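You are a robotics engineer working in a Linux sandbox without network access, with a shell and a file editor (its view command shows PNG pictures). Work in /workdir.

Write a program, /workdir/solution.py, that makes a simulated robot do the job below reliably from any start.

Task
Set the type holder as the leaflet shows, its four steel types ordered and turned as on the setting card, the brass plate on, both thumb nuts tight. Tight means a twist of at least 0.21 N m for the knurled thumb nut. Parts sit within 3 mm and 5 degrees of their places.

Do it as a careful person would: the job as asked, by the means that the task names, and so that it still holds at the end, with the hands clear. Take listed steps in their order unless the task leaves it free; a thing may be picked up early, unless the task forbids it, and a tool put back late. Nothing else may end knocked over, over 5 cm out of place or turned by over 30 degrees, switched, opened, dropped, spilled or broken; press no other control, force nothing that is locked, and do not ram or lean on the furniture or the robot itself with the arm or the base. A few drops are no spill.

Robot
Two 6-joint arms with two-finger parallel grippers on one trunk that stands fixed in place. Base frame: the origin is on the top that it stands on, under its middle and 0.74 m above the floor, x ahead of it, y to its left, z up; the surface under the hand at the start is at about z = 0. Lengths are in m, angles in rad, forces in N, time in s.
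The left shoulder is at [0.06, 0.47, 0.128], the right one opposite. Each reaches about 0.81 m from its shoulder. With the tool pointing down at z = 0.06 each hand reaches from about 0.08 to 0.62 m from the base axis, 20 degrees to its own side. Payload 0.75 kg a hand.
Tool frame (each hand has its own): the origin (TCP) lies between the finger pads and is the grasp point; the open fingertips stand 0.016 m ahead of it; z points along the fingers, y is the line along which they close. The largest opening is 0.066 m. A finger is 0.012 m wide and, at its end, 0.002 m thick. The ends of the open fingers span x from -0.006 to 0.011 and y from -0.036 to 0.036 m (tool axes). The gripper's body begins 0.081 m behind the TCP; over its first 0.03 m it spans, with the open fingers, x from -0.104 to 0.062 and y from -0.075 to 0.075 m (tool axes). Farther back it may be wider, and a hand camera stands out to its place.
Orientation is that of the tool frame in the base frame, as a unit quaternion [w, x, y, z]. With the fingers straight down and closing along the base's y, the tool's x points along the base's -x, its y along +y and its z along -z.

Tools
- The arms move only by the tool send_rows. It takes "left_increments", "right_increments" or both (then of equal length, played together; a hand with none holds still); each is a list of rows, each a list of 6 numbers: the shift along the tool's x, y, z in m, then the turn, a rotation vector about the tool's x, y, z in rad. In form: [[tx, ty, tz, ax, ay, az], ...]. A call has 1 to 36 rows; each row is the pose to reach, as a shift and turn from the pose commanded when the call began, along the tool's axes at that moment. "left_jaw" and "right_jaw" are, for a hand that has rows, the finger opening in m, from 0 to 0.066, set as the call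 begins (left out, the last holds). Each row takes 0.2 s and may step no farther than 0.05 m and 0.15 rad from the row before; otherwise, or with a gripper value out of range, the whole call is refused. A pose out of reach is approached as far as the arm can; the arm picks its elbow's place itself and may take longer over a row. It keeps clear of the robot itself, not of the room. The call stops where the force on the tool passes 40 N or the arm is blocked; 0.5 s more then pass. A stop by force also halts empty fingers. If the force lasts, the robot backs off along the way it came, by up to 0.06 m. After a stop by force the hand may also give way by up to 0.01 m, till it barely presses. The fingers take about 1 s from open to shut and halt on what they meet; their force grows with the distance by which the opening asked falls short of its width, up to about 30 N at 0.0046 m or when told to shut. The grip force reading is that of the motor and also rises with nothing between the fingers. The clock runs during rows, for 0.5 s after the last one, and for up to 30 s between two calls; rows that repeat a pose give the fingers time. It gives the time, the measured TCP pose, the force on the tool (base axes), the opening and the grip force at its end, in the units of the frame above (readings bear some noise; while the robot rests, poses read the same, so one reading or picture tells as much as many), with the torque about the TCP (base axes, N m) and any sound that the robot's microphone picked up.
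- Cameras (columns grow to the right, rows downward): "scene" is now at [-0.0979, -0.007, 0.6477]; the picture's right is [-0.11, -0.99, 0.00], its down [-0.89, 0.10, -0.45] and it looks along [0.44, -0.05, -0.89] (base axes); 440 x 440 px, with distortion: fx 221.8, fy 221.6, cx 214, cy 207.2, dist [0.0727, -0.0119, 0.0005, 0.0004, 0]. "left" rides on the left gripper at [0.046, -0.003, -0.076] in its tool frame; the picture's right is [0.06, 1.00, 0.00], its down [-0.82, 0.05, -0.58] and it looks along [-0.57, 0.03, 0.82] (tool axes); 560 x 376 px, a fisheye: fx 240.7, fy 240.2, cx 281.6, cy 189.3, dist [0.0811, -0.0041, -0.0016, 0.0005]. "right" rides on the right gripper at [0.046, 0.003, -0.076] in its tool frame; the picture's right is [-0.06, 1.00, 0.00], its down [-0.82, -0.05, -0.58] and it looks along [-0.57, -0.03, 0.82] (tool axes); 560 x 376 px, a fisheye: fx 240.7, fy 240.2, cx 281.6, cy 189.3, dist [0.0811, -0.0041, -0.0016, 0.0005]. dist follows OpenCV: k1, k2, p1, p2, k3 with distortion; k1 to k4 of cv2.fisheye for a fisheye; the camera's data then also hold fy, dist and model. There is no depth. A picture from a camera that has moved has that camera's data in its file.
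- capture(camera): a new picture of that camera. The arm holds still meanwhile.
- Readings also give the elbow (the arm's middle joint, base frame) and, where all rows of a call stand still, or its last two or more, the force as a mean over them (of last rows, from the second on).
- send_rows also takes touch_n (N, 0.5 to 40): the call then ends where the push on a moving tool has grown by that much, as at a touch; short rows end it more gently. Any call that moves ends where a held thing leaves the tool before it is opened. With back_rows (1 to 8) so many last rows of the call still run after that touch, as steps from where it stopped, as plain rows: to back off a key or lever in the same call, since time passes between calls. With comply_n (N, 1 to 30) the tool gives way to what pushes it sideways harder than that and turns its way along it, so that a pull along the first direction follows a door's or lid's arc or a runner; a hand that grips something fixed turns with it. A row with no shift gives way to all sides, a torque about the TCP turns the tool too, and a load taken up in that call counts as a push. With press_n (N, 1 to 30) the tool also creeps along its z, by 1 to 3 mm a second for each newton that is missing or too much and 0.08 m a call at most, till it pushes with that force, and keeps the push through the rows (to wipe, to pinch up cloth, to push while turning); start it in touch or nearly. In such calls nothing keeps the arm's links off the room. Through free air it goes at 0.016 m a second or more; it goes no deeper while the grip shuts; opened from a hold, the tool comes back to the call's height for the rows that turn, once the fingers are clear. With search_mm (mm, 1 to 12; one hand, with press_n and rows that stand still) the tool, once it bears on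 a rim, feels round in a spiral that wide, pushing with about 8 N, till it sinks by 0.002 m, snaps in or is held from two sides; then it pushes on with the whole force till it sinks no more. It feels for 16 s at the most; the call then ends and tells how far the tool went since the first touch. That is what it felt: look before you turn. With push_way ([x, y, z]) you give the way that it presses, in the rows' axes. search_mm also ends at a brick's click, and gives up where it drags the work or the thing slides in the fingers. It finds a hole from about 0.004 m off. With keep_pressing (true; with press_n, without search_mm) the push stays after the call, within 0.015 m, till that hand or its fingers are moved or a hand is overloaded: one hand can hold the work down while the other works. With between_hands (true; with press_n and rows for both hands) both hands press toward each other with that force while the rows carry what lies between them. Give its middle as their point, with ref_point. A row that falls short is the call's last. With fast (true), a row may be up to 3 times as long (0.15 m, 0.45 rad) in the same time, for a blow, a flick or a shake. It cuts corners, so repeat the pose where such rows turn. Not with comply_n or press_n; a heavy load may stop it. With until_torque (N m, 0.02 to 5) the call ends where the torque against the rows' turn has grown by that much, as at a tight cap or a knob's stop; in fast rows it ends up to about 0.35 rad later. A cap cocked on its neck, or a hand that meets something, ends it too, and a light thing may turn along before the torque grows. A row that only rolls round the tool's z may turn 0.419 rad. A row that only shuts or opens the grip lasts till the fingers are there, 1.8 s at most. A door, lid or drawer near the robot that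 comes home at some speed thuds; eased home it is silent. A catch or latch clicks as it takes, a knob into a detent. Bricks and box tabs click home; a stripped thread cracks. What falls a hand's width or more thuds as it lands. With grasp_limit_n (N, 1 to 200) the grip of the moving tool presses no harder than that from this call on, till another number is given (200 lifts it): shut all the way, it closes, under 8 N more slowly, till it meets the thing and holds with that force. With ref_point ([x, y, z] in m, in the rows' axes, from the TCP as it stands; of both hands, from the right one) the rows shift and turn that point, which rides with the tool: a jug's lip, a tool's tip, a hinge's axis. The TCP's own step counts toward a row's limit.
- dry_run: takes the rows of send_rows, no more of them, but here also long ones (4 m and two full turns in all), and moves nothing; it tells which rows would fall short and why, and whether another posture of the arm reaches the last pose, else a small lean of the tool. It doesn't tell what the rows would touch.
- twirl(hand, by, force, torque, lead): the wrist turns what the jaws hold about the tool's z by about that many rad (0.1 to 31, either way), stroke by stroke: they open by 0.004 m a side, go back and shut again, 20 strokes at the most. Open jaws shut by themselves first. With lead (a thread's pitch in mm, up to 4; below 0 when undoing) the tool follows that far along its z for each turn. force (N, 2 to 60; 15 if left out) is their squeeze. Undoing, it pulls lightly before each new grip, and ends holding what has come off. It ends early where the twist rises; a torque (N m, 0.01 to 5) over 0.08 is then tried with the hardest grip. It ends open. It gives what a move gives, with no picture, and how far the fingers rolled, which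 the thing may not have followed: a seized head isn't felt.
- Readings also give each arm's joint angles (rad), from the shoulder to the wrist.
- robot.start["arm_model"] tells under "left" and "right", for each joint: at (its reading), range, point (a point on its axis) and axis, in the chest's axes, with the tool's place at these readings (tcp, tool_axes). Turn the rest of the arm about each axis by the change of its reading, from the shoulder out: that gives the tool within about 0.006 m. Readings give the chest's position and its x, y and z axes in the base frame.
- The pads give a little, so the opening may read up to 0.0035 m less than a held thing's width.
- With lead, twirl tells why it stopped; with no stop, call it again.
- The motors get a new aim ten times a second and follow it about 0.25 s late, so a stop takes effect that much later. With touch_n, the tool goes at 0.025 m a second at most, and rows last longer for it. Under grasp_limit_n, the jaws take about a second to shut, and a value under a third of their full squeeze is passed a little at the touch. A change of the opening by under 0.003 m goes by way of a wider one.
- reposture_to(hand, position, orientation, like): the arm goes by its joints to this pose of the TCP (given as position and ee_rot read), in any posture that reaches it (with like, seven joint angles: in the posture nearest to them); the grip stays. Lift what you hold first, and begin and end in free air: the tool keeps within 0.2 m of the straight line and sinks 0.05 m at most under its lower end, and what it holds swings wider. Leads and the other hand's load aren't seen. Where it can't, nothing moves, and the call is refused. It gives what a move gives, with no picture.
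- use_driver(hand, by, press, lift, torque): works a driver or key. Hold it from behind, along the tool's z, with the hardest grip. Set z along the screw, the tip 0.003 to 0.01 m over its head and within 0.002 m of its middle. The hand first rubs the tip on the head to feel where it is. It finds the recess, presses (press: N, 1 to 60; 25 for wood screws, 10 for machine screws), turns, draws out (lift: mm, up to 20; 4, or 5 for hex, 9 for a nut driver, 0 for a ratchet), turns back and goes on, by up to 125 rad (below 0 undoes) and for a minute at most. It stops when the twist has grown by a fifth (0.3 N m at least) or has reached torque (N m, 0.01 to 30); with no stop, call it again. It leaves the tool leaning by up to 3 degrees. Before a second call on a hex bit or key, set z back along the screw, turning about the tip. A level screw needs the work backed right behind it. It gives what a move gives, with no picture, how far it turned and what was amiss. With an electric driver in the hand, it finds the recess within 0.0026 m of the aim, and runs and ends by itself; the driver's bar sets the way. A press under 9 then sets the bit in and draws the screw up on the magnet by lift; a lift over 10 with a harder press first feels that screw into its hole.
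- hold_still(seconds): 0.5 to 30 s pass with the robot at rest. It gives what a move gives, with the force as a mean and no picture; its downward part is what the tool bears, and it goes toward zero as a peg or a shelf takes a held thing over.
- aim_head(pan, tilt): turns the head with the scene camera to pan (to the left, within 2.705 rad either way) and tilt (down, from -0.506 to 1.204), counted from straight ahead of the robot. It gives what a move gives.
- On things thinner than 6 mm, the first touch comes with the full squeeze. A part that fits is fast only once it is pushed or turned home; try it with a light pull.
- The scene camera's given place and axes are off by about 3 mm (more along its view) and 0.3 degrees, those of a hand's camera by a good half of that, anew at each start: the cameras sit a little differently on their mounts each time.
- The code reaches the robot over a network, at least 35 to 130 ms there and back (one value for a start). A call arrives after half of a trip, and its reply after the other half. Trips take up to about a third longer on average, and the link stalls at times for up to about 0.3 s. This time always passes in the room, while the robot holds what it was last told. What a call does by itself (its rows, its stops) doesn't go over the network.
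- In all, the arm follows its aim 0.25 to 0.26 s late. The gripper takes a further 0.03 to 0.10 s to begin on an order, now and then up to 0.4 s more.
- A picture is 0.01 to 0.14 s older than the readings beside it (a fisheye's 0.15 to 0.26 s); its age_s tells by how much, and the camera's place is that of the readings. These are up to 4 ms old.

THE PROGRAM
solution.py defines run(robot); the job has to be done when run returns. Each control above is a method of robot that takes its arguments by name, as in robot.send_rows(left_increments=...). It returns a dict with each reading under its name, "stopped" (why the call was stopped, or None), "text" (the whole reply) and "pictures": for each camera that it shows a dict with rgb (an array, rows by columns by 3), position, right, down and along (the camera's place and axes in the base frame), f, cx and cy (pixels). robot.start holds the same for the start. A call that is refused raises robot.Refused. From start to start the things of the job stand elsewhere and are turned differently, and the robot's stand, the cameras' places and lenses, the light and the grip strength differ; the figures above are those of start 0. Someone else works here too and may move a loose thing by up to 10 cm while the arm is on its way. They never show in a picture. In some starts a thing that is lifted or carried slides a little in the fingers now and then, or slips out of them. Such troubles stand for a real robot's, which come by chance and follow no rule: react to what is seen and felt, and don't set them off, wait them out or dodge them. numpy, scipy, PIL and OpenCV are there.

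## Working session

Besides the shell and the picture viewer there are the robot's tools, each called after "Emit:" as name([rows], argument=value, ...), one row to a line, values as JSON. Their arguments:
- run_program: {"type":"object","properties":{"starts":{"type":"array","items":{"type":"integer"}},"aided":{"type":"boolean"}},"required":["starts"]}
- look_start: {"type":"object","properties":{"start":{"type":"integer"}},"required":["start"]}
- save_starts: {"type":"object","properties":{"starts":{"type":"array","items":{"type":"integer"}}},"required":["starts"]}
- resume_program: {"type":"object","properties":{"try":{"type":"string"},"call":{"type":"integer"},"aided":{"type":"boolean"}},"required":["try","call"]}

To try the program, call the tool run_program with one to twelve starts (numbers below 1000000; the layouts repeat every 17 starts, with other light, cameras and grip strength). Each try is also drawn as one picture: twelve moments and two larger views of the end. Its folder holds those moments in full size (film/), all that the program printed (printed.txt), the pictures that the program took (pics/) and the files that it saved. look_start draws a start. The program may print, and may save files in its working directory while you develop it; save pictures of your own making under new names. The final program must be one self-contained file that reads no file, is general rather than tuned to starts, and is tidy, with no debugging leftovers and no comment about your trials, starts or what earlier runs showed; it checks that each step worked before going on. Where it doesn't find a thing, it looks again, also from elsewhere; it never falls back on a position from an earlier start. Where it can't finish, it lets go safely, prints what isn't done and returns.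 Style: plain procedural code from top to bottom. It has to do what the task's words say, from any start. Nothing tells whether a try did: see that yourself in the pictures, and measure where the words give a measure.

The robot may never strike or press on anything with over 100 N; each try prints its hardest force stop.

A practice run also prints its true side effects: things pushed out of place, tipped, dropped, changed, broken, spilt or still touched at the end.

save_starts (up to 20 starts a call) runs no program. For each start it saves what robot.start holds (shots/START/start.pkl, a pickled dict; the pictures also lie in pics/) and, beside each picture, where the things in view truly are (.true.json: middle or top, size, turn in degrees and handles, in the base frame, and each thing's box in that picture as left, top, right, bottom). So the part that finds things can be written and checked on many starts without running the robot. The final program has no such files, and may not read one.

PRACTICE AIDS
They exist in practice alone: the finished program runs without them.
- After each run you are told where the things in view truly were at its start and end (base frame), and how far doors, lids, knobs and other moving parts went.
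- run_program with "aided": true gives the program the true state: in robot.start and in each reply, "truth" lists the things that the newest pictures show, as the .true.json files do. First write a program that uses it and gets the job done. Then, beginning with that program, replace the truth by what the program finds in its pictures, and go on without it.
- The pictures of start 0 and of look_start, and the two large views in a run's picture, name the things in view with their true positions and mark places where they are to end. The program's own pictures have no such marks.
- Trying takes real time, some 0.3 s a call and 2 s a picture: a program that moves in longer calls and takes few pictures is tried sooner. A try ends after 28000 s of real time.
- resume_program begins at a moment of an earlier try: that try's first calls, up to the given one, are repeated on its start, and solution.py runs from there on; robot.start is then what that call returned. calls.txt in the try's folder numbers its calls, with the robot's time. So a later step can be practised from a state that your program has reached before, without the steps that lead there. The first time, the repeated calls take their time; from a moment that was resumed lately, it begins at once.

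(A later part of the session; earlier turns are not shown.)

```bash
cd /workdir && cat src/00_head.py src/10_arms.py
```

```text
"""Sets the type holder: four steel types, the brass plate and two thumb nuts.

Things are found by fitting the edges of their shapes to the pictures. The sights of the hands' cameras also correct
the arms' joint readings. Each step is checked by sight or by feel, and is begun anew where it has gone wrong.
"""
from functools import lru_cache
from itertools import chain, islice, product

import cv2
import numpy as np
from scipy.spatial.transform import Rotation

HANDS = ("left", "right")
DOWN = np.diag([-1.0, 1.0, -1.0])
UP = np.array([0.0, 0.0, 1.0])
state = {}


class Trouble(Exception):
    """A step did not work; the message says which."""


# ---------------------------------------------------------------- poses

def turn(vector):
    return cv2.Rodrigues(np.array(vector, float))[0]


def turn_of(matrix):
    return Rotation.from_matrix(matrix).as_rotvec()


def frame(position=(0, 0, 0), axes=None):
    pose = np.eye(4)
    pose[:3, 3] = position
    if axes is not None:
        pose[:3, :3] = axes
    return pose


def upright(x, y, z, yaw):
    return frame((x, y, z), turn((0, 0, yaw)))


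def inverse(pose):
    return frame(-pose[:3, :3].T @ pose[:3, 3], pose[:3, :3].T)


def apply(pose, points):
    return np.asarray(points, float) @ pose[:3, :3].T + pose[:3, 3]


def shifted(pose, shift):
    return frame(pose[:3, 3] + shift, pose[:3, :3])


def nudged(pose, step):
    """The pose after a shift and turn along its own axes."""
    return pose @ frame(step[:3], turn(step[3:]))


def step_between(start, end):
    relative = inverse(start) @ end
    return np.r_[relative[:3, 3], turn_of(relative[:3, :3])]


def yaw_of(pose):
    return np.arctan2(pose[1, 0] - pose[0, 1], pose[0, 0] + pose[1, 1])


def levelled(pose, z):
    return upright(pose[0, 3], pose[1, 3], z, yaw_of(pose))


def distance(one, other):
    return np.linalg.norm(one[:3, 3] - other[:3, 3])


def wrap(angle):
    return (angle + np.pi) % (2 * np.pi) - np.pi


def unit(vectors):
    vectors = np.asarray(vectors, float)
    return vectors / np.maximum(np.linalg.norm(vectors, axis=-1, keepdims=True), 1e-12)


# ---------------------------------------------------------------- arms

JOINTS = [0, 1, 3, 4, 5, 6]
DEAD_BAND = np.array([0.0047, 0.0115, 0.0075, 0.003, 0.0015, 0.0055])
SMALLEST_STEP = np.array([0.0012, 0.002, 0.003, 0.003, 0.003, 0.003])


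def set_up_arm(hand):
    """Notes the arm's joints. Their true angles differ from the readings by offsets that the pictures will tell."""
    start = state["robot"].start
    model, chest = start["arm_model"][hand], np.array(start["chest position"])
    axes = Rotation.from_matrix(np.array(model["tool_axes"]).T).as_matrix()
    state[hand] = dict(
        at=np.array(model["at"])[JOINTS], range=np.array(model["range"])[JOINTS],
        point=np.array(model["point"])[JOINTS] + chest, axis=unit(np.array(model["axis"])[JOINTS]),
        tool=frame(np.array(model["tcp"]) + chest, axes), lead=np.zeros(6),
        offset=np.zeros(6), doubt=np.diag([0.01, 0.02, 0.03, 0.04, 0.05, 0.05]) ** 2, held=None)


def forward(hand, angles):
    """Tool pose and Jacobian at these joint angles."""
    arm = state[hand]
    pose, axes, points = np.eye(4), [], []
    for axis, point, angle in zip(arm["axis"], arm["point"], angles - arm["at"]):
        axes.append(pose[:3, :3] @ axis)
        points.append(apply(pose, point))
        matrix = turn(axis * angle)
        pose = pose @ frame(point - matrix @ point, matrix)
    pose = pose @ arm["tool"]
    return pose, np.c_[np.cross(axes, pose[:3, 3] - points), axes].T


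def solve(hand, goal, angles=None):
    """Joint angles that give the pose, or None where there are none."""
    arm = state[hand]
    fresh = angles is None
    if fresh:
        wrist = goal[:3, 3] - 0.2 * goal[:3, 2] - arm["point"][0]
        waist = np.arctan2(wrist[1], wrist[0]) * np.sign(arm["axis"][0][2])
        angles = np.array([waist, 0.2, 1.4, 0.0, 1.5, 0.0])
        roll = turn_of(forward(hand, angles)[0][:3, :3].T @ goal[:3, :3])[2]
        angles[5] = roll * np.sign(arm["axis"][5] @ arm["tool"][:3, 2])
    for _ in range(25):
        pose, jacobian = forward(hand, angles)
        error = np.r_[goal[:3, 3] - pose[:3, 3], turn_of(goal[:3, :3] @ pose[:3, :3].T)]
        if np.abs(error).max() < 1e-5:
            return np.r_[angles[:5], wrap(angles[5])] if fresh else angles
        step = np.linalg.solve(jacobian.T @ jacobian + 1e-6 * np.eye(6), jacobian.T @ error)
        angles = angles + step * min(1.0, 0.5 / np.abs(step).max())
    return None


def joint_at(hand, angles, number):
    arm = state[hand]
    point = arm["point"][number]
    for i in reversed(range(number)):
        point = arm["point"][i] + turn(arm["axis"][i] * (angles[i] - arm["at"][i])) @ (point - arm["point"][i])
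    return point


def reading(hand, name):
    return state["reply"][hand + "_" + name]


def read_pose(hand):
    w, x, y, z = reading(hand, "ee_rot")
    return frame(reading(hand, "position"), Rotation.from_quat([x, y, z, w]).as_matrix())


def read_angles(hand, pose=None):
    """The joint readings, refined by the reading of the tool's pose."""
    angles = np.array(reading(hand, "joint angles"))[JOINTS]
    refined = solve(hand, read_pose(hand) if pose is None else pose, angles)
    return angles if refined is None or np.abs(refined - angles).max() > 0.05 else refined


def roll_in(hand, angles):
    """The wrist's angle in a posture, counted clockwise as seen from above."""
    arm = state[hand]
    return angles[5] * np.sign(arm["axis"][5] @ arm["tool"][:3, 2])


def tool_pose(hand):
    """Where the tool truly is."""
    return forward(hand, read_angles(hand) + state[hand]["offset"])[0]


def path_between(hand, start, end, fractions):
    """Poses on a straight line between two postures; the wrist rolls the way that stays within its range."""
    first, last = forward(hand, start)[0][:3, 3], forward(hand, end)[0][:3, 3]
    shoulder = state[hand]["point"][0]
    poses = []
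    for s in fractions:
        pose = forward(hand, start + s * (end - start))[0]
        position = first + s * (last - first)
        a, b = position - shoulder, pose[:3, 3] - shoulder
        swing = wrap(np.arctan2(a[1], a[0]) - np.arctan2(b[1], b[0]))
        poses.append(frame(position, turn((0, 0, swing)) @ pose[:3, :3]))
    return poses


def rows_to(command, poses):
    """The rows that lead from the commanded pose through these poses; their turns run on past half a circle."""
    rows = [np.zeros(6)]
    for pose in poses:
        row = step_between(command, pose)
        other = row[3:] - 2 * np.pi * unit(row[3:])
        if np.linalg.norm(other - rows[-1][3:]) < np.linalg.norm(row[3:] - rows[-1][3:]):
            row[3:] = other
        rows.append(row)
    return [row.tolist() for row in rows[1:]]


def send(hand, rows, jaw=None, **options):
    """Plays rows with one hand. Gives why they were stopped, or None."""
    options[hand + "_increments"] = np.array(rows, float).tolist()
    if jaw is not None:
        options[hand + "_jaw"] = float(jaw)
    try:
        state["reply"] = state["robot"].send_rows(**options)
    except state["robot"].Refused as refusal:
        raise Trouble("a move was refused (%s)" % refusal)
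    return state["reply"]["stopped"]


def move(hand, goal, stride=0.04, rest=0, **options):
    """Moves the tool straight to a pose; each joint's command leads by its dead band. Gives why it stopped, or None."""
    arm = state[hand]
    now, end = read_angles(hand), solve(hand, goal)
    if end is None:
        raise Trouble("a pose is out of the %s arm's reach" % hand)
    end = end - arm["offset"]
    lead = np.where(np.abs(end - now) > SMALLEST_STEP, np.sign(end - now) * DEAD_BAND, arm["lead"])
    fractions = np.linspace(0, 1, 13)
    poses = path_between(hand, now + lead, end + lead, fractions)
    steps = np.array([step_between(a, b) for a, b in zip(poses, poses[1:])])
    cost = np.maximum(np.linalg.norm(steps[:, :3], axis=1) / stride, np.linalg.norm(steps[:, 3:], axis=1) / 0.11) + 1e-9
    marks = np.linspace(0, cost.sum(), int(cost.sum()) + 2)
    poses = path_between(hand, now + lead, end + lead, np.interp(marks, np.r_[0, np.cumsum(cost)], fractions))
    poses = poses[int(cost.sum() < 0.5):] + poses[-1:] * rest
    command, stopped = forward(hand, now + arm["lead"])[0], None
    while poses and not stopped:
        part, poses = poses[:26], poses[26:]
        stopped = send(hand, rows_to(command, part), **options)
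        command = part[-1]
    after = read_angles(hand)
    slack, at_rim = np.clip(end + lead - after, -2 * DEAD_BAND, 2 * DEAD_BAND), np.sign(after - now) * DEAD_BAND
    share = np.interp(np.abs(after - now), [0.002, 0.004, 0.03], [0, 0.5, 1])
    arm["lead"] = slack + share * (at_rim - slack)
    return stopped


def settle(hand, goal, tolerance=0.0012, tries=3):
    """Brings the tool to a pose, correcting until the readings agree. Gives the distance that is left."""
    for attempt in range(tries + 1):
        error = step_between(goal, tool_pose(hand))
        left = max(np.linalg.norm(error[:3]), 0.05 * np.linalg.norm(error[3:]))
        blocked = np.dot(reading(hand, "wrist_force"), unit(tool_pose(hand)[:3, 3] - goal[:3, 3])) > 17
        if left < tolerance or attempt == tries or blocked:
            return left
        move(hand, goal, rest=1)


def set_jaw(hand, opening):
    """Opens or shuts the fingers, which may pull the arm off its command. Gives their opening."""
    before = read_angles(hand)
    send(hand, np.zeros((2, 6)), opening)
    state[hand]["lead"] = state[hand]["lead"] + before - read_angles(hand)
    return reading(hand, "grip_width")
```

```bash
cd /workdir && cat src/70_handling.py
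```

```text
# ---------------------------------------------------------------- choosing grips

HOVER = 0.04
PLAY, LEAST_PLAY = 0.014, 0.008  # how much wider than a thing the fingers open
PAD = np.array([0.003, 0.0, 0.0128])  # where the fingers' ends bear, in the tool's axes


def width_of(thing, grip):
    if thing["name"] == "plate" and abs(grip[1, 1]) > 0.7:
        return PITCH - WINDOW
    if thing["name"] == "fallen" and abs(grip[0, 1]) > 0.7:
        return SIGN_TOP
    if thing["name"] == "fallen" and apply(inverse(LYING["fallen"]) @ grip, PAD)[2] > HEAD[4] + 0.004:
        return 2 * HEAD[1]
    return 2 * (NUT_RADIUS if thing["name"] in NUTS else SHANK[1] if thing["name"] in TYPES else PLATE_BOX[1])


def opening_for(thing, grip, tool):
    """How wide the fingers open around a thing: less where they are short of room."""
    width = width_of(thing, grip)
    room = clearance(apply(tool, gripper_points(width + PLAY)), solids(thing))
    return width + np.clip(PLAY + 2 * (room - 0.005), LEAST_PLAY, PLAY)


def grip_at(height, yaw, lean):
    return tool_over(0, 0, height, yaw) @ frame(axes=turn((0, lean, 0))) @ frame(-PAD)


def turning_grips(name, height, rise=0.0):
    """Grips on a lying thing, that high up it once it stands. Those with the camera underneath cost more."""
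    poses = [shifted(LYING[name] @ grip_at(height, yaw, sense * lean), rise * UP)
             for yaw, sense in ((0, -1), (np.pi, 1)) for lean in (0.65, 0.92, 1.25, 1.57, 1.9)]
    return [(0.2 * (pose[2, 0] < -0.5), pose) for pose in poses if apply(pose, gripper_points(OPEN))[:, 2].min() > 0]


def grips(name):
    """The ways to hold a thing, each as a cost and the tool's pose in the thing's axes."""
    leans = (0, 0.15, -0.15, 0.3, -0.3, 0.45, -0.45)
    if name == "nut":
        return [(abs(lean), grip_at(0.008, yaw, lean)) for yaw in np.arange(12) * np.pi / 6 for lean in (0, 0.25, -0.25, 0.5, -0.5)]
    if name == "plate":
        by_sides = [(abs(lean) + 40 * height, grip_at(height + 0.006 * abs(lean), yaw, lean))
                    for yaw in (np.pi / 2, -np.pi / 2) for lean in leans for height in (0, 0.0045)]
        through_windows = [(1 + 2 * abs(lean), grip_at(0.0055, yaw, lean)) for yaw in (0, np.pi) for lean in leans[:5]]
        return by_sides + through_windows
    if name == "fallen":
        by_head = [(cost + 0.3, grip) for cost, grip in turning_grips(name, 0.035, 0.002)]
        by_ends = [(0.5 + abs(lean), grip_at(0.0105, yaw, lean)) for yaw in (np.pi / 2, -np.pi / 2) for lean in (0, 0.3, -0.3)]
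        return turning_grips(name, 0.017, 0.003) + by_head + by_ends
    if name in LYING:
        return turning_grips(name, dict(tipped=0.0095, overturned=0.0135)[name])
    return [(abs(lean), grip_at(0.021, yaw, lean)) for yaw in np.arange(4) * np.pi / 2 for lean in leans]


def effort(hand, pose, opening, around):
    """How awkward a pose of the tool is, with the way down to it; endless where it won't do."""
    points = apply(pose, gripper_points(opening))
    if points[:, 2].min() < 0:
        return np.inf
    above = posture(hand, shifted(pose, HOVER * UP))
    if above is None or posture(hand, pose) is None:
        return np.inf
    room = clearance(np.vstack([points + z * UP for z in (0.004, 0.02, HOVER)]), around)
    if room < 0.003 or clearance(points[apply(inverse(pose), points)[:, 2] < -0.07], around) < 0.012:
        return np.inf
    return 40 * max(0, 0.015 - room) + max(0, 0.8 - above[2], above[2] - 2.4) + max(0, 0.7 - above[4]) + 0.04 * above[5] ** 2


def tried_before(hand, pose):
    """A cost for holds like those that have already failed in this step."""
    return sum(0.3 * np.exp(-3 * np.sum(step_between(other, pose)[3:] ** 2)) for used, other in state["tried"] if used == hand)


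def holds(thing, pose, among=None):
    """The hands and grips that can hold a thing at a pose, the handiest first, each with its cost."""
    around = [solid for solid in solids(thing) if distance(solid[0], pose) < 0.45]
    if among is None:
        among = [(cost + tried_before(hand, pose @ grip), hand, grip) for hand in HANDS for cost, grip in grips(thing["name"])]
    found = [(cost + effort(hand, pose @ grip, width_of(thing, grip) + LEAST_PLAY, around), hand, grip) for cost, hand, grip in among]
    return sorted((hold for hold in found if hold[0] < np.inf), key=lambda hold: hold[0])


def best_way(thing, sources, targets):
    """The cheapest of these holds that also works at one of the targets: its cost, hand and grip, and that target."""
    ways = sorted((hold + (target,) for target in targets for hold in holds(thing, target, sources)), key=lambda way: way[0])
    return next((way for way in ways if can_get_to(way[1], way[3] @ way[2], 0.02 if way[3][2, 3] < POCKET_FLOOR else 0.006)), None)


def free_poses(thing, near, least=0.025):
    """For place after place on the table, those near a point first, the poses that leave room around the thing."""
    around, points = solids(thing), shape_of(thing)["edges"][::9, :3]
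    places = [np.array([x, y, 0]) for x in np.arange(0.09, 0.43, 0.03) for y in np.arange(-0.36, 0.37, 0.03)]
    places.sort(key=lambda place: np.linalg.norm(place[:2] - near[:2]) + 3 * max(0, 0.07 - clearance([place + 0.005 * UP], around)))
    for place in places:
        poses = [upright(*place, yaw) for yaw in np.arange(8) * np.pi / 4]
        poses = [pose for pose in poses if clearance(apply(pose, points), around) > least]
        if poses:
            yield poses


def way_by_table(thing, sources, targets):
    """Like best_way, but to a place on the table from which another hold leads on to a target."""
    ends = sorted((hold + (target,) for target in targets[:32] for hold in holds(thing, target)), key=lambda way: way[0])
    onward, ways = [], []
    for cost, hand, grip, target in ends:
        known = any(hand == other and np.allclose(grip, same) for _, other, same in onward)
        if len(onward) < 6 and not known and can_get_to(hand, target @ grip):
            onward.append((cost, hand, grip))
    for poses in islice(free_poses(thing, np.array([0.22, 0])), 80):
        for pose in poses:
            first = onward and holds(thing, pose, sources)
            second = first and holds(thing, pose, onward)
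            for x, y in ((0.005, 0.005), (-0.005, -0.005), (0.005, -0.005), (-0.005, 0.005)):  # it may come to lie a little off
                second = [hold for hold in second if holds(thing, pose @ upright(x, y, 0, 0), [hold])]
            if second:
                ways.append((first[0][0] + second[0][0], first[0], second[0], pose))
        if len(ways) > 25:
            break
    for cost, first, second, pose in sorted(ways, key=lambda way: way[0]):
        if all(can_get_to(hand, pose @ grip, 0.02) for _, hand, grip in (second, first)):
            return cost, first[1], first[2], pose
    return None


# ---------------------------------------------------------------- picking up and putting down

def locate(hand, thing, reach):
    """Sees a loose thing anew from close by; it is forgotten where it is no longer there as it was."""
    view, pose, name, askew = snap(hand), thing["pose"], thing["name"], thing.get("askew", False)
    if name in SIGNS and reach > 0.01:
        starts = [read_sign(view, pose[:3, 3], reach, [name])[2]]
    elif name in LYING:
        guesses = [pose @ upright(0, 0, z, yaw) for yaw in np.arange(-3, 4) * 0.05 for z in (-0.003, 0, 0.003)]
        starts = sweep(view, SHAPES[name], guesses, reach, 0.0015, 9)
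        starts = [max(starts, key=lambda start: judged(view, name, start)["score"])]
    else:
        turns = [(tilt, 0, yaw) for yaw in (0, -0.06, 0.06) for tilt in ((0, -0.08, 0.08) if askew else (0,))]
        starts = sweep(view, SHAPES[name], [pose @ frame(axes=turn(vector)) for vector in turns], reach, 0.0015, 2)
    seen = sighting(view, SHAPES[name], along_holes(starts) if name == "plate" and not askew else starts, ASKEW if askew else LOOSE)
    note("locate", name, mm(step_between(pose, seen["pose"])), seen["score"])
    is_round = name in ("nut", "overturned")
    if seen["score"] < 0.35 or not is_round and abs(wrap(yaw_of(seen["pose"]) - yaw_of(pose))) > 0.25:
        forget(thing)
        raise Trouble("the %s is not where it was" % name)
    found = learn(view, seen)
    if askew:
        thing["pose"] = kept_above(found, 0)
    else:
        thing["pose"] = upright(*found[:2, 3], pose[2, 3], yaw_of(pose if is_round else found))
    if name == "nut" and reach < 0.01 and shows_collar(view, found):
        thing["name"] = "overturned"
        raise Trouble("the nut lies upside down")


def holding(hand):
    return state[hand]["held"] is not None and reading(hand, "grip_width") > 0.004


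def see_hold(hand, floor=-1.0):
    """Measures how the held thing sits in the fingers, by what shows of it above a floor. Gives the picture's view."""
    thing = state[hand]["held"]
    if not holding(hand):
        raise Trouble("the %s has slipped out of the fingers" % thing["name"])
    if thing["name"] in TYPES and reading(hand, "grip_width") < thing["width"] - 0.003:  # it has slid from its shank to its head
        along = LYING.get(thing["name"], np.eye(4))[:3, 2]
        thing.update(in_hand=thing["in_hand"] @ frame(-0.013 * along), width=reading(hand, "grip_width"))
    view, before, form = snap(hand), thing["in_hand"], shape_of(thing)
    own = dict(view, camera=state[hand]["mount"])
    form = dict(form, edges=form["edges"][apply(held_pose(hand), form["edges"][:, :3])[:, 2] > floor])
    axes, lever = before[:3, :3].T, before[:3, 3] - PAD
    slack = np.block([[axes, axes @ np.cross(np.eye(3), lever).T], [np.zeros((3, 3)), axes]]) * (0.003, 0.0005, 0.003, 0.012, 0.08, 0.012)
    nearby = [(0, 0, 0), (1, 0, 0), (-1, 0, 0), (0, 1.5, 0), (0, 0, 1.5), (0, 0, -1.5)]
    farther = [(x, z, tilt) for x in (-2, 0, 2) for z in (-1.5, 1.5, 3) for tilt in (-5, -2.5, 0, 2.5, 5)]
    needed = 0.3
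    for steps, caution in ((nearby, 0.01), (farther, 0.003)):
        starts = [nudged(before, slack @ (x, 0, z, 0, tilt, 0)) for x, z, tilt in steps]
        fits = [fit(own, form, start, before, slack @ slack.T, (6, 4, 3, 2, 2)) for start in starts]
        merits = [score - caution * np.sum(np.linalg.solve(slack, step_between(before, pose)) ** 2) for pose, score, _ in fits]
        pose, score, _ = fits[np.argmax(merits)]
        note("in hand", mm(step_between(before, pose)), score, "width", reading(hand, "grip_width") * 1e3)
        if score > needed:
            thing["in_hand"], needed = pose, score + 0.15
        if score > 0.47:
            break
    return view


def lift(hand):
    """Lifts what has just been gripped; a thing that lies close by an arm's foot is first drawn away from it."""
    points = apply(held_pose(hand), shape_of(state[hand]["held"])["edges"][:, :3])
    for arm in HANDS:
        away = (points - state[arm]["point"][0]) * (1, 1, 0)
        missing = 0.11 - np.linalg.norm(away, axis=1).min()
        if missing > 0:
            move(hand, shifted(tool_pose(hand), missing * unit(away.mean(0)) + 0.005 * UP), stride=0.008)
    move(hand, shifted(tool_pose(hand), HOVER * UP), stride=0.01, rest=2)


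def close_in(hand, goal, tolerance, tries):
    """Settles at a grip, or just clear of the table where the fingertips meet that first. Gives the distance that is left."""
    left = settle(hand, goal, tolerance, tries)
    high = tool_pose(hand)[2, 3] - goal[2, 3]
    note("close in", mm(step_between(goal, tool_pose(hand))), high * 1e3, reading(hand, "wrist_force")) if left > tolerance or reading(hand, "wrist_force")[2] > 10 else 0
    if reading(hand, "wrist_force")[2] > 10 and high < 0.008:
        goal = shifted(goal, (max(high, 0) + 0.002) * UP)
        move(hand, goal, rest=1)
        left = settle(hand, goal, tolerance, 1)
    return left


def take_hold(thing, hand, grip):
    state["tried"].append((hand, thing["pose"] @ grip))
    use(hand)
    travel(hand, shifted(thing["pose"] @ grip, HOVER * UP), jaw=opening_for(thing, grip, thing["pose"] @ grip))
    locate(hand, thing, 0.02)
    settle(hand, shifted(thing["pose"] @ grip, 0.75 * HOVER * UP), 0.002, 1)
    close_in(hand, thing["pose"] @ grip, 0.002, 2)
    move(hand, tool_pose(hand), rest=1)
    locate(hand, thing, 0.004)
    if close_in(hand, thing["pose"] @ grip, 0.0015, 2) > 0.003 and close_in(hand, thing["pose"] @ grip, 0.003, 3) > 0.005:
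        raise Trouble("the fingers do not get around the %s" % thing["name"])
    slid = step_between(thing["pose"] @ grip, tool_pose(hand))
    thing.update(grip=grip, in_hand=inverse(nudged(grip, slid * (1, 0, 1, 0, 1, 0))))
    forget(thing)
    width = set_jaw(hand, 0.0)
    note("shut", thing["name"], hand, mm(slid), width * 1e3, reading(hand, "grasp_force"))
    if not -0.004 < width - width_of(thing, grip) < 0.003:
        raise Trouble("the fingers did not close on the %s" % thing["name"])
    thing.update(width=width, barred=[])
    state[hand]["held"] = thing


def held_pose(hand):
    return tool_pose(hand) @ state[hand]["held"]["in_hand"]


def tool_for(hand, pose, height=0.0):
    """The tool's pose that puts the held thing at a pose, or that high above it."""
    return shifted(pose, height * UP) @ inverse(state[hand]["held"]["in_hand"])


def press_down(hand, force, rows=3, **options):
    stopped = send(hand, np.zeros((rows, 6)), press_n=force, push_way=(-tool_pose(hand)[2, :3]).tolist(), **options)
    note("press", force, options, stopped, [l for l in state["reply"]["text"].split("\n") if "since" in l or "sound" in l], reading(hand, "wrist_force"))
    state[hand]["lead"] = np.zeros(6)
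    return stopped


def let_go(hand):
    thing, state[hand]["held"] = state[hand]["held"], None
    set_jaw(hand, opening_for(thing, thing["grip"], tool_pose(hand)) - 0.001)
    move(hand, shifted(tool_pose(hand), HOVER * UP), stride=0.01, rest=2)


def grip_for(hand, pose):
    """The grip to go by in setting the held thing down: as it now sits in the fingers, else as it was taken."""
    thing = state[hand]["held"]
    now = inverse(thing["in_hand"])
    return now if holds(thing, shifted(pose, 0.003 * UP), [(0, hand, now)]) else thing["grip"]


def put_down(hand, pose):
    """Sets the held thing on the table; what is stood up by this is looked at afresh."""
    thing = state[hand]["held"]
    travel(hand, shifted(pose @ grip_for(hand, pose), HOVER * UP))
    see_hold(hand)
    grip = grip_for(hand, pose)
    move(hand, shifted(pose @ grip, 0.008 * UP), stride=0.012)
    press_down(hand, 2, 8)
    if (tool_pose(hand) @ inverse(grip))[2, 3] > pose[2, 3] + 0.003:
        move(hand, pose @ grip, stride=0.003, rest=1)
    note("put down", mm(step_between(pose, held_pose(hand))))
    rests = tool_pose(hand) @ inverse(grip)
    if rests[2, 3] > pose[2, 3] + 0.011 + 0.003 * len(thing["barred"]):
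        thing["barred"].append(pose)
        raise Trouble("something lies where the %s is to be put down" % thing["name"])
    let_go(hand)
    if pose[2, 2] > 0.5:
        thing.update(pose=levelled(rests, pose[2, 3]), askew=False)
        state["things"].append(thing)
    elif thing["name"] == "overturned":
        enter("tipped", levelled(rests @ LYING["overturned"], 0), thing["score"])
    else:
        look_at(apply(rests, LYING[thing["name"]][:3, 3]) * (1, 1, 0))


def reachable_holds(thing, count, among=None):
    """The handiest holds on a thing where it is, of those that the robot lets the tool get to."""
    handy = holds(thing, thing["pose"], among)
    for spare in (0.006, 0.0):
        found = list(islice((hold for hold in handy if can_get_to(hold[1], thing["pose"] @ hold[2], spare)), count))
        if found:
            break
    return found


def drag_clear(plate):
    """Pulls the plate along the table by one of its ends, to where its middle can be gripped."""
    points, around = shape_of(plate)["edges"][::9, :3], solids(plate)
    least = min(0.004, clearance(apply(plate["pose"], points), around) - 0.003)
    for side in (1, -1):
        ends = [(cost, hand, frame((0, side * 0.07, 0)) @ grip) for hand in HANDS for cost, grip in grips("plate") if cost < 1]
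        pulls = [apply(upright(0, 0, 0, yaw_of(plate["pose"])), (x, side * y, 0)) for y in (0.09, 0.06, 0.03) for x in (0, 0.02, -0.02)]
        goals = [shifted(plate["pose"], pull) for pull in pulls
                 if all(clearance(apply(plate["pose"], points) + part * pull, around) > least for part in (0.3, 0.6, 1))]
        way = best_way(plate, reachable_holds(plate, 6, ends), [goal for goal in goals if holds(plate, goal)][:3])
        note("drag", side, len(goals), way and way[3][:3, 3] * 1e3)
        if way:
            _, hand, grip, goal = way
            pull = (goal - plate["pose"])[:3, 3]
            take_hold(plate, hand, grip)
            move(hand, shifted(tool_pose(hand), pull + 0.003 * UP), stride=0.008, rest=1)
            return let_go(hand)


def take(thing, targets):
    """Picks a thing up so that it can go to one of the targets, by way of the table if need be. Gives the hand and that target."""
    for _ in range(3):
        sources = reachable_holds(thing, 24 if thing["name"] in LYING else 10)
        if not sources:
            if thing["name"] == "plate":
                drag_clear(thing)
            forget(thing)
            raise Trouble("no hand can grip the %s" % thing["name"])
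        way = best_way(thing, sources, targets)
        relay = None if way else way_by_table(thing, sources, targets)
        if not way and not relay:
            break
        _, hand, grip, target = way or relay
        note("take", thing["name"], hand, "direct" if way else "relay", (way or relay)[0], "lean %.2f" % np.arccos(-grip[2, 2]), thing["pose"][:3, 3] * 1e3, target[:3, 3] * 1e3, width_of(thing, grip) * 1e3)
        take_hold(thing, hand, grip)
        lift(hand)
        see_hold(hand)
        if way:
            return hand, target
        put_down(hand, target)
        state["tried"].pop()
    raise Trouble("no hand can bring the %s to its place" % thing["name"])


def stand_up(thing):
    """Gives a lying thing the quarter turn toward standing."""
    if thing["name"] == "overturned":
        poses = [thing["pose"] @ upright(0, 0, 0, yaw) for yaw in np.arange(8) * np.pi / 4]
        leaning = [(cost, hand, grip) for hand in HANDS for cost, grip in grips("overturned") if grip[2, 2] > -0.9]
        thing["pose"] = min(poses, key=lambda pose: min((hold[0] for hold in holds(thing, pose, leaning)), default=np.inf))
    places = islice(free_poses(thing, np.array([0.2, 0.25 * np.sign(thing["pose"][1, 3])]), 0.038), 0, 24, 2)
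    put_down(*take(thing, [pose @ inverse(LYING[thing["name"]]) for poses in places for pose in poses]))


def standing(name, *lying):
    """The loose things of that name; while there is none, those that lie are stood up."""
    for _ in SIGNS:
        if find(name, *lying) and not loose(name):
            stand_up(loose(*lying)[0])
    return find(name)


def free_hand(hand):
    """Gets a hand empty and clear after a step has gone wrong."""
    if not holding(hand):
        state[hand]["held"] = None
        if reading(hand, "grasp_force") > 5:
            set_jaw(hand, reading(hand, "grip_width") + PLAY)
    above = raised(hand, tool_pose(hand), 0.11)
    if above is not None and tool_pose(hand)[2, 3] < 0.1:
        move(hand, above, stride=0.01)
    thing = state[hand]["held"]
    if thing:
        roomy = clearance(apply(thing["pose"], shape_of(thing)["edges"][:, :3]), robot_solids()) > 0.01
        back = [[thing["pose"]]] if roomy and thing["pose"][2, 3] < POCKET_FLOOR else []
        for poses in chain(back, free_poses(thing, tool_pose(hand)[:3, 3])):
            poses = [shifted(pose, 0.004 * UP) for pose in poses if all(distance(pose, other) > 0.05 for other in thing["barred"])]
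            way = best_way(thing, [(0, hand, thing["grip"])], poses)
            if way:
                return put_down(hand, shifted(way[3], -0.004 * UP))
        raise Trouble("there is no room to put the %s down" % thing["name"])
```

```bash
cd /workdir && cat src/60_finding.py
```

```text
# ---------------------------------------------------------------- finding things

HEAD_POSES = ((0.0, 1.1), (0.3, 0.95), (-0.3, 0.95))
DOUBTFUL, SURE = 0.22, 0.37  # shares of a thing's outline that a close look shows


def scene_view(pan, tilt):
    for hand in HANDS:
        park(hand)
    if np.abs(np.subtract(state["reply"]["head pan, tilt"], (pan, tilt))).max() > 0.02:
        state["robot"].aim_head(pan=pan, tilt=tilt)
        state["reply"] = state["robot"].hold_still(seconds=0.5)
    picture = state["robot"].capture(camera="scene")["pictures"]["scene"]
    arms = [corners_of([(-0.15, 0.12, y - 0.06, y + 0.06, 0, 0.45)]) for y in (state[hand]["point"][0][1] for hand in HANDS)]
    return blanked(view_of(picture, camera_of(picture)), arms)


def tall_solids():
    return [solid for solid in state["fixed"] if solid[1][0][5] > 0.15]


def without_sheets(view):
    return blanked(view, hulls(tall_solids()))


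def find_fixtures():
    """Finds the leaflet, the card, the holder, the tray and the plate on its rest with the scene camera."""
    wanted = dict(leaflet=((0.2, 0.6), (-0.45, 0.45), 0, np.arange(-0.5, 0.51, 0.1)),
                  card=((0.2, 0.6), (-0.45, 0.45), 0, np.arange(-0.5, 0.51, 0.1)),
                  holder=((0.05, 0.4), (-0.2, 0.3), 0, np.arange(-0.2, 0.21, 0.1)),
                  tray=((0.05, 0.4), (0.0, 0.5), 0, [-0.15, 0, 0.15]),
                  plate=((-0.05, 0.45), (-0.45, 0.2), REST[1][5], np.arange(-1.5, 1.6, 0.2)))
    for head_pose in HEAD_POSES:
        view = scene_view(*head_pose)
        for name in list(wanted):
            pose = search_table(without_sheets(view), name, *wanted[name])
            if pose is None:
                continue
            del wanted[name]
            state[name] = pose
            if name in SHEETS:
                state["fixed"].append(sheet_solid(name, pose))
            elif name == "plate":
                state["things"].append(dict(name="plate", pose=pose))
                state["rest"] = levelled(pose, 0)
                state["fixed"].append((state["rest"], REST))
            else:
                state["fixed"].append((pose, SHAPES[name]["boxes"]))
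        if not wanted:
            break
    note("fixtures missing", list(wanted)) if wanted else 0
    if "holder" in wanted or "plate" in wanted:
        raise Trouble("the holder or the plate was not found")
    return view


def calibrate(hand):
    """Learns the arm's joint offsets from a look along the holder."""
    use(hand)
    holder, side = state["holder"], np.sign(state[hand]["point"][0][1])
    doubt = state[hand]["doubt"]
    for along, height in ((0.085, 0.15), (0.12, 0.19), (0.06, 0.2)):
        x, y, _ = apply(holder, (0, side * along, 0))
        travel(hand, within_reach(hand, tool_over(max(x, 0.14), y, height, -side * np.pi / 2)), jaw=OPEN)
        picture = state["robot"].capture(camera=hand)["pictures"][hand]
        measure_mount(hand, picture)
        view = hand_view(hand, picture)
        guesses = [holder @ upright(0, 0, z, yaw) for yaw in np.arange(-0.1, 0.11, 0.05) for z in (-0.008, 0, 0.008)]
        starts = sweep(view, SHAPES["holder"], guesses, 0.036, 0.003, 4)
        seen = sighting(view, SHAPES["holder"], starts, FIXED, holder, (12, 8, 6, 4, 3, 2, 2))
        note("calibrate", hand, mm(step_between(holder, seen["pose"])), seen["score"])
        if seen["score"] > 0.5:
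            learn(view, seen)
            state[hand]["doubt"] = doubt
            learn(view, sighting(view, SHAPES["holder"], [holder], FIXED, holder))
            return
    raise Trouble("the %s hand's camera did not find the holder" % hand)


def hover_over(spot, height, roll):
    """Takes the nearer hand over a spot, so that its camera sees what is there. Gives the hand, or None."""
    for lean in (0, 0.25, 0.5):
        for hand in sorted(HANDS, key=lambda hand: np.linalg.norm(spot[:2] - state[hand]["point"][0][:2])):
            yaw = bearing(hand, spot)
            for more in (0, 0.8, -0.8, 1.6, -1.6):
                axes = turn((0, 0, yaw)) @ turn((0, -lean, 0)) @ turn((0, 0, roll + more)) @ DOWN
                pose = frame(spot - height * axes[:, 2], axes)
                if posture(hand, pose, 0.05) is not None and clearance(apply(pose, gripper_points(OPEN)), solids()) > 0.02:
                    use(hand)
                    route = free_route(hand, pose, OPEN)
                    if route:
                        follow(hand, route, OPEN)
                        return hand
    return None


def loose(*names):
    return [thing for thing in state["things"] if thing["name"] in names]


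def forget(thing):
    state["things"] = [other for other in state["things"] if other is not thing]


def lacking(names):
    """How many of the types, the nuts or the plate are not accounted for."""
    number = {TYPES: len(SIGNS), NUTS: len(STUDS)}.get(names, 1)
    return number - sum(thing["name"] in names for thing in state["things"] + state["done"])


def small_things_lack():
    return lacking(TYPES) > 0 or lacking(NUTS) > 0


def enter(name, pose, score):
    """Notes a loose thing in place of its older entry; where that makes one too many, the least certain is dropped."""
    for thing in loose(*TYPES, *NUTS):
        if thing["name"] == name and name in SIGNS or distance(thing["pose"], pose) < 0.015:
            forget(thing)
    state["things"].append(dict(name=name, pose=pose, score=score))
    for names in (TYPES, NUTS):
        if lacking(names) < 0 and loose(*names):
            forget(min(loose(*names), key=lambda thing: thing["score"] + (thing["name"] in SIGNS)))


def without_edges(view, name):
    """The view without a fixture's edges, which would pass for those of a part that lies on it."""
    form, mask = assembly() if name == "holder" else SHAPES[name], view["mask"].copy()
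    pose = sighting(view, form, [state[name]] + sweep(view, form, [state[name]], 0.012, 0.0015), LOOSE)["pose"]
    edges = outline(view, form, pose)[0][:, None]
    ends = project(view, edges[..., :3] + [[-0.003], [0.003]] * edges[..., 3:6], pose)
    return dict(view, mask=cv2.polylines(mask, np.round(ends).astype(np.int32), False, 0, 4))


def judged(view, kind, start):
    """The sighting of a type or nut, scored by how much of its outline shows."""
    seen = sighting(view, FROM_AFAR[kind], [start], LOOSE)
    return dict(seen, kind=kind, score=share_shown(view, FROM_AFAR[kind], seen["pose"]))


def examine(view, spot, fixture=None, reach=0.026):
    """The sighting of the type or nut that a hand's picture shows near a spot, on the table or on a fixture."""
    low = hulls(solid for solid in solids() if solid[1][0][5] < 0.035 and distance(solid[0], frame(spot)) < 0.25)
    clear = blanked(view, [hull for hull in low if hull[:, 2].max() > spot[2] + 0.002], 0)
    unset = [sign for sign in SIGNS if all(thing["name"] != sign for thing in state["done"])]
    likeness, sign, pose = read_sign(clear, spot, reach, unset) if unset else (0, None, None)
    sights = [judged(clear, sign, pose)] if likeness > 0.8 else []
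    if not sights or sights[0]["score"] < SURE:
        clear = without_edges(clear, fixture) if fixture else clear
        for kind in ("nut", "fallen") + ("tipped",) * (lacking(NUTS) > 0 and not fixture):
            guesses = [upright(*spot, yaw) for yaw in np.arange(1 if kind == "nut" else 32) * np.pi / 16]
            sights += [judged(clear, kind, start) for start in sweep(clear, FROM_AFAR[kind], guesses, reach, 0.002, 6)]
    sights = [dict(seen, score=0.0) if fixture and clearance([seen["pose"][:3, 3]], solids()) > 0.005 else seen for seen in sights]
    note("examine", spot * 1e3, max(sights, key=lambda seen: seen["score"])["kind"], max(seen["score"] for seen in sights), sign, float(likeness))
    return max(sights, key=lambda seen: seen["score"])


def look_at(spot, height=0.13, roll=0.0, fixture=None):
    """Looks closely at a spot and notes the thing there. A doubtful sight has to be borne out from another side."""
    sights = []
    for more in (0, 1.2, -1.2):
        hand = hover_over(spot, height, roll + more)
        if not hand:
            return
        view = snap(hand)
        seen = examine(view, spot, fixture)
        support = [other["score"] for other in sights if other["kind"] == seen["kind"] and distance(other["pose"], seen["pose"]) < 0.008]
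        if seen["score"] + max(support, default=0) / 4 > SURE:
            pose = seen["pose"] if seen["kind"] == "fallen" else learn(view, seen)
            return enter(seen["kind"], levelled(pose, spot[2]), seen["score"])
        sights.append(seen)
        best = max(sights, key=lambda one: one["score"])
        if best["score"] < DOUBTFUL:
            return
        spot = np.r_[best["pose"][:2, 3], spot[2]]


def find_small_things(view, checked, height=0.13, roll=0.0):
    """Looks closely at each likely spot in a picture that is not yet checked, until all types and nuts are known."""
    clear = blanked(view, hulls(solids()), 0)
    spots = [spot for spot in busy_spots(view, hulls(solids())) if "hand" not in view or distance(frame(spot), view["camera"]) < 0.36]
    for seen in [small_thing_at(clear, spot, 0.024, ("type", "fallen", "nut")) for spot in spots[:12]]:
        spot = seen["pose"][:3, 3] * (1, 1, 0)
        free = clearance([spot + 0.01 * UP], solids()) > 0.004 and clearance([spot + 0.01 * UP], tall_solids()) > 0.025
        note("spot", spot * 1e3, seen["kind"], seen["score"], free)
        if small_things_lack() and seen["score"] > 0.4 and free and all(np.linalg.norm(spot - other) > 0.012 for other in checked):
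            checked.append(spot)
            look_at(spot, height, roll)


def survey(checked):
    """Looks over the table with the hands' cameras, around the holder first."""
    for offset in sorted(((x, y, 0) for x in (-0.13, 0, 0.13) for y in np.arange(-0.35, 0.36, 0.14)), key=np.linalg.norm):
        place = apply(state["holder"], offset)
        hand = small_things_lack() and hover_over(place, 0.2, 0.0)
        if hand:
            note("survey", place * 1e3)
            find_small_things(snap(hand), checked)


def search_tops():
    """Looks for what may have come to lie on the tray, on the holder or on the plate's rest."""
    covered = any(thing["name"] == "plate" for thing in state["done"])
    middle, end = (POCKET_FLOOR + SIGN_TOP, NUT_SEAT) if covered else (BLOCK_TOP, PAD_TOP)
    tops = [("tray", square(0, 0, TRAY_TOP, 0.025))] * ("tray" in state)
    tops += [("holder", [(0, side * 0.018, middle), (0, side * 0.05, middle), (0, side * 0.08, end)]) for side in (1, -1)]
    tops += [("rest", [(0, y, REST[0][5]) for y in (-0.035, 0, 0.035)])] * covered
    for fixture, spots in tops:
        spots = apply(state[fixture], spots)
        hand = small_things_lack() and hover_over(spots.mean(0), 0.14, 0.0)
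        if hand:
            view = snap(hand)
            for seen, spot in sorted(((examine(view, spot, fixture), spot) for spot in spots), key=lambda one: -one[0]["score"])[:2]:
                if seen["score"] > DOUBTFUL and small_things_lack():
                    look_at(np.r_[seen["pose"][:2, 3], spot[2]], fixture=fixture)


def find_plate(view):
    """Looks for a plate that has left its place. A look from close by tells how high each of its ends lies."""
    pose = search_table(without_sheets(view), "plate", (-0.05, 0.5), (-0.5, 0.4), 0, np.arange(-1.5, 1.6, 0.2))
    if pose is None:
        return
    eye, ends, guesses = view["camera"][:3, 3], apply(pose, [(0, y, 0) for y in PLATE_BOX[2:4]]), []
    for heights in product(np.arange(8) * 0.012, repeat=2):
        near, far = ends + (eye - ends) * np.c_[list(heights)] / eye[2]
        guesses.append(upright(*(near + far) / 2, np.arctan2(near[0] - far[0], far[1] - near[1]))
                       @ frame(axes=turn((np.arcsin(unit(far - near)[2]), 0, 0))))
    hand = hover_over(pose[:3, 3] + 0.04 * (eye - pose[:3, 3]), 0.16, 0.0)
    if hand:
        close = snap(hand)
        seen = sighting(close, SHAPES["plate"], along_holes(sweep(close, SHAPES["plate"], guesses, 0.018, 0.003, 8)), ASKEW)
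        note("plate seen", seen["pose"][:3, 3] * 1e3, np.degrees(Rotation.from_matrix(seen["pose"][:3, :3]).as_euler("ZXY")), seen["score"], "flat", pose[:3, 3] * 1e3)
        if seen["score"] > 0.35:
            pose = seen["pose"]
    state["things"].append(dict(name="plate", pose=kept_above(pose, 0.003), askew=True))


def kept_above(pose, floor):
    """The plate's pose, raised so that none of its corners is below a floor."""
    return shifted(pose, max(0, floor - apply(pose, corners_of([PLATE_BOX]))[:, 2].min()) * UP)


def missing():
    return sum(max(0, lacking(names)) for names in (TYPES, NUTS, ("plate",)))


def search():
    """Looks for whatever is missing, each time from elsewhere."""
    for attempt, head_pose in enumerate(HEAD_POSES):
        if not missing():
            break
        note("search", missing(), attempt)
        view, checked = scene_view(*head_pose), []
        if lacking(("plate",)):
            find_plate(view)
        if small_things_lack():
            find_small_things(view, checked, (0.13, 0.11, 0.15)[attempt], (0, 0.7, -0.7)[attempt])
        if not attempt:
            search_tops()
            survey(checked)
    state["unfound"] = missing()


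def find(*names):
    """The loose things with these names. Whatever has gone missing is looked for first, as it may lie in the way."""
    if missing() > state["unfound"] or not loose(*names):
        search()
    if not loose(*names):
        state["things"] = loose("plate")
        raise Trouble("the %s was not found" % names[0])
    return loose(*names)
```

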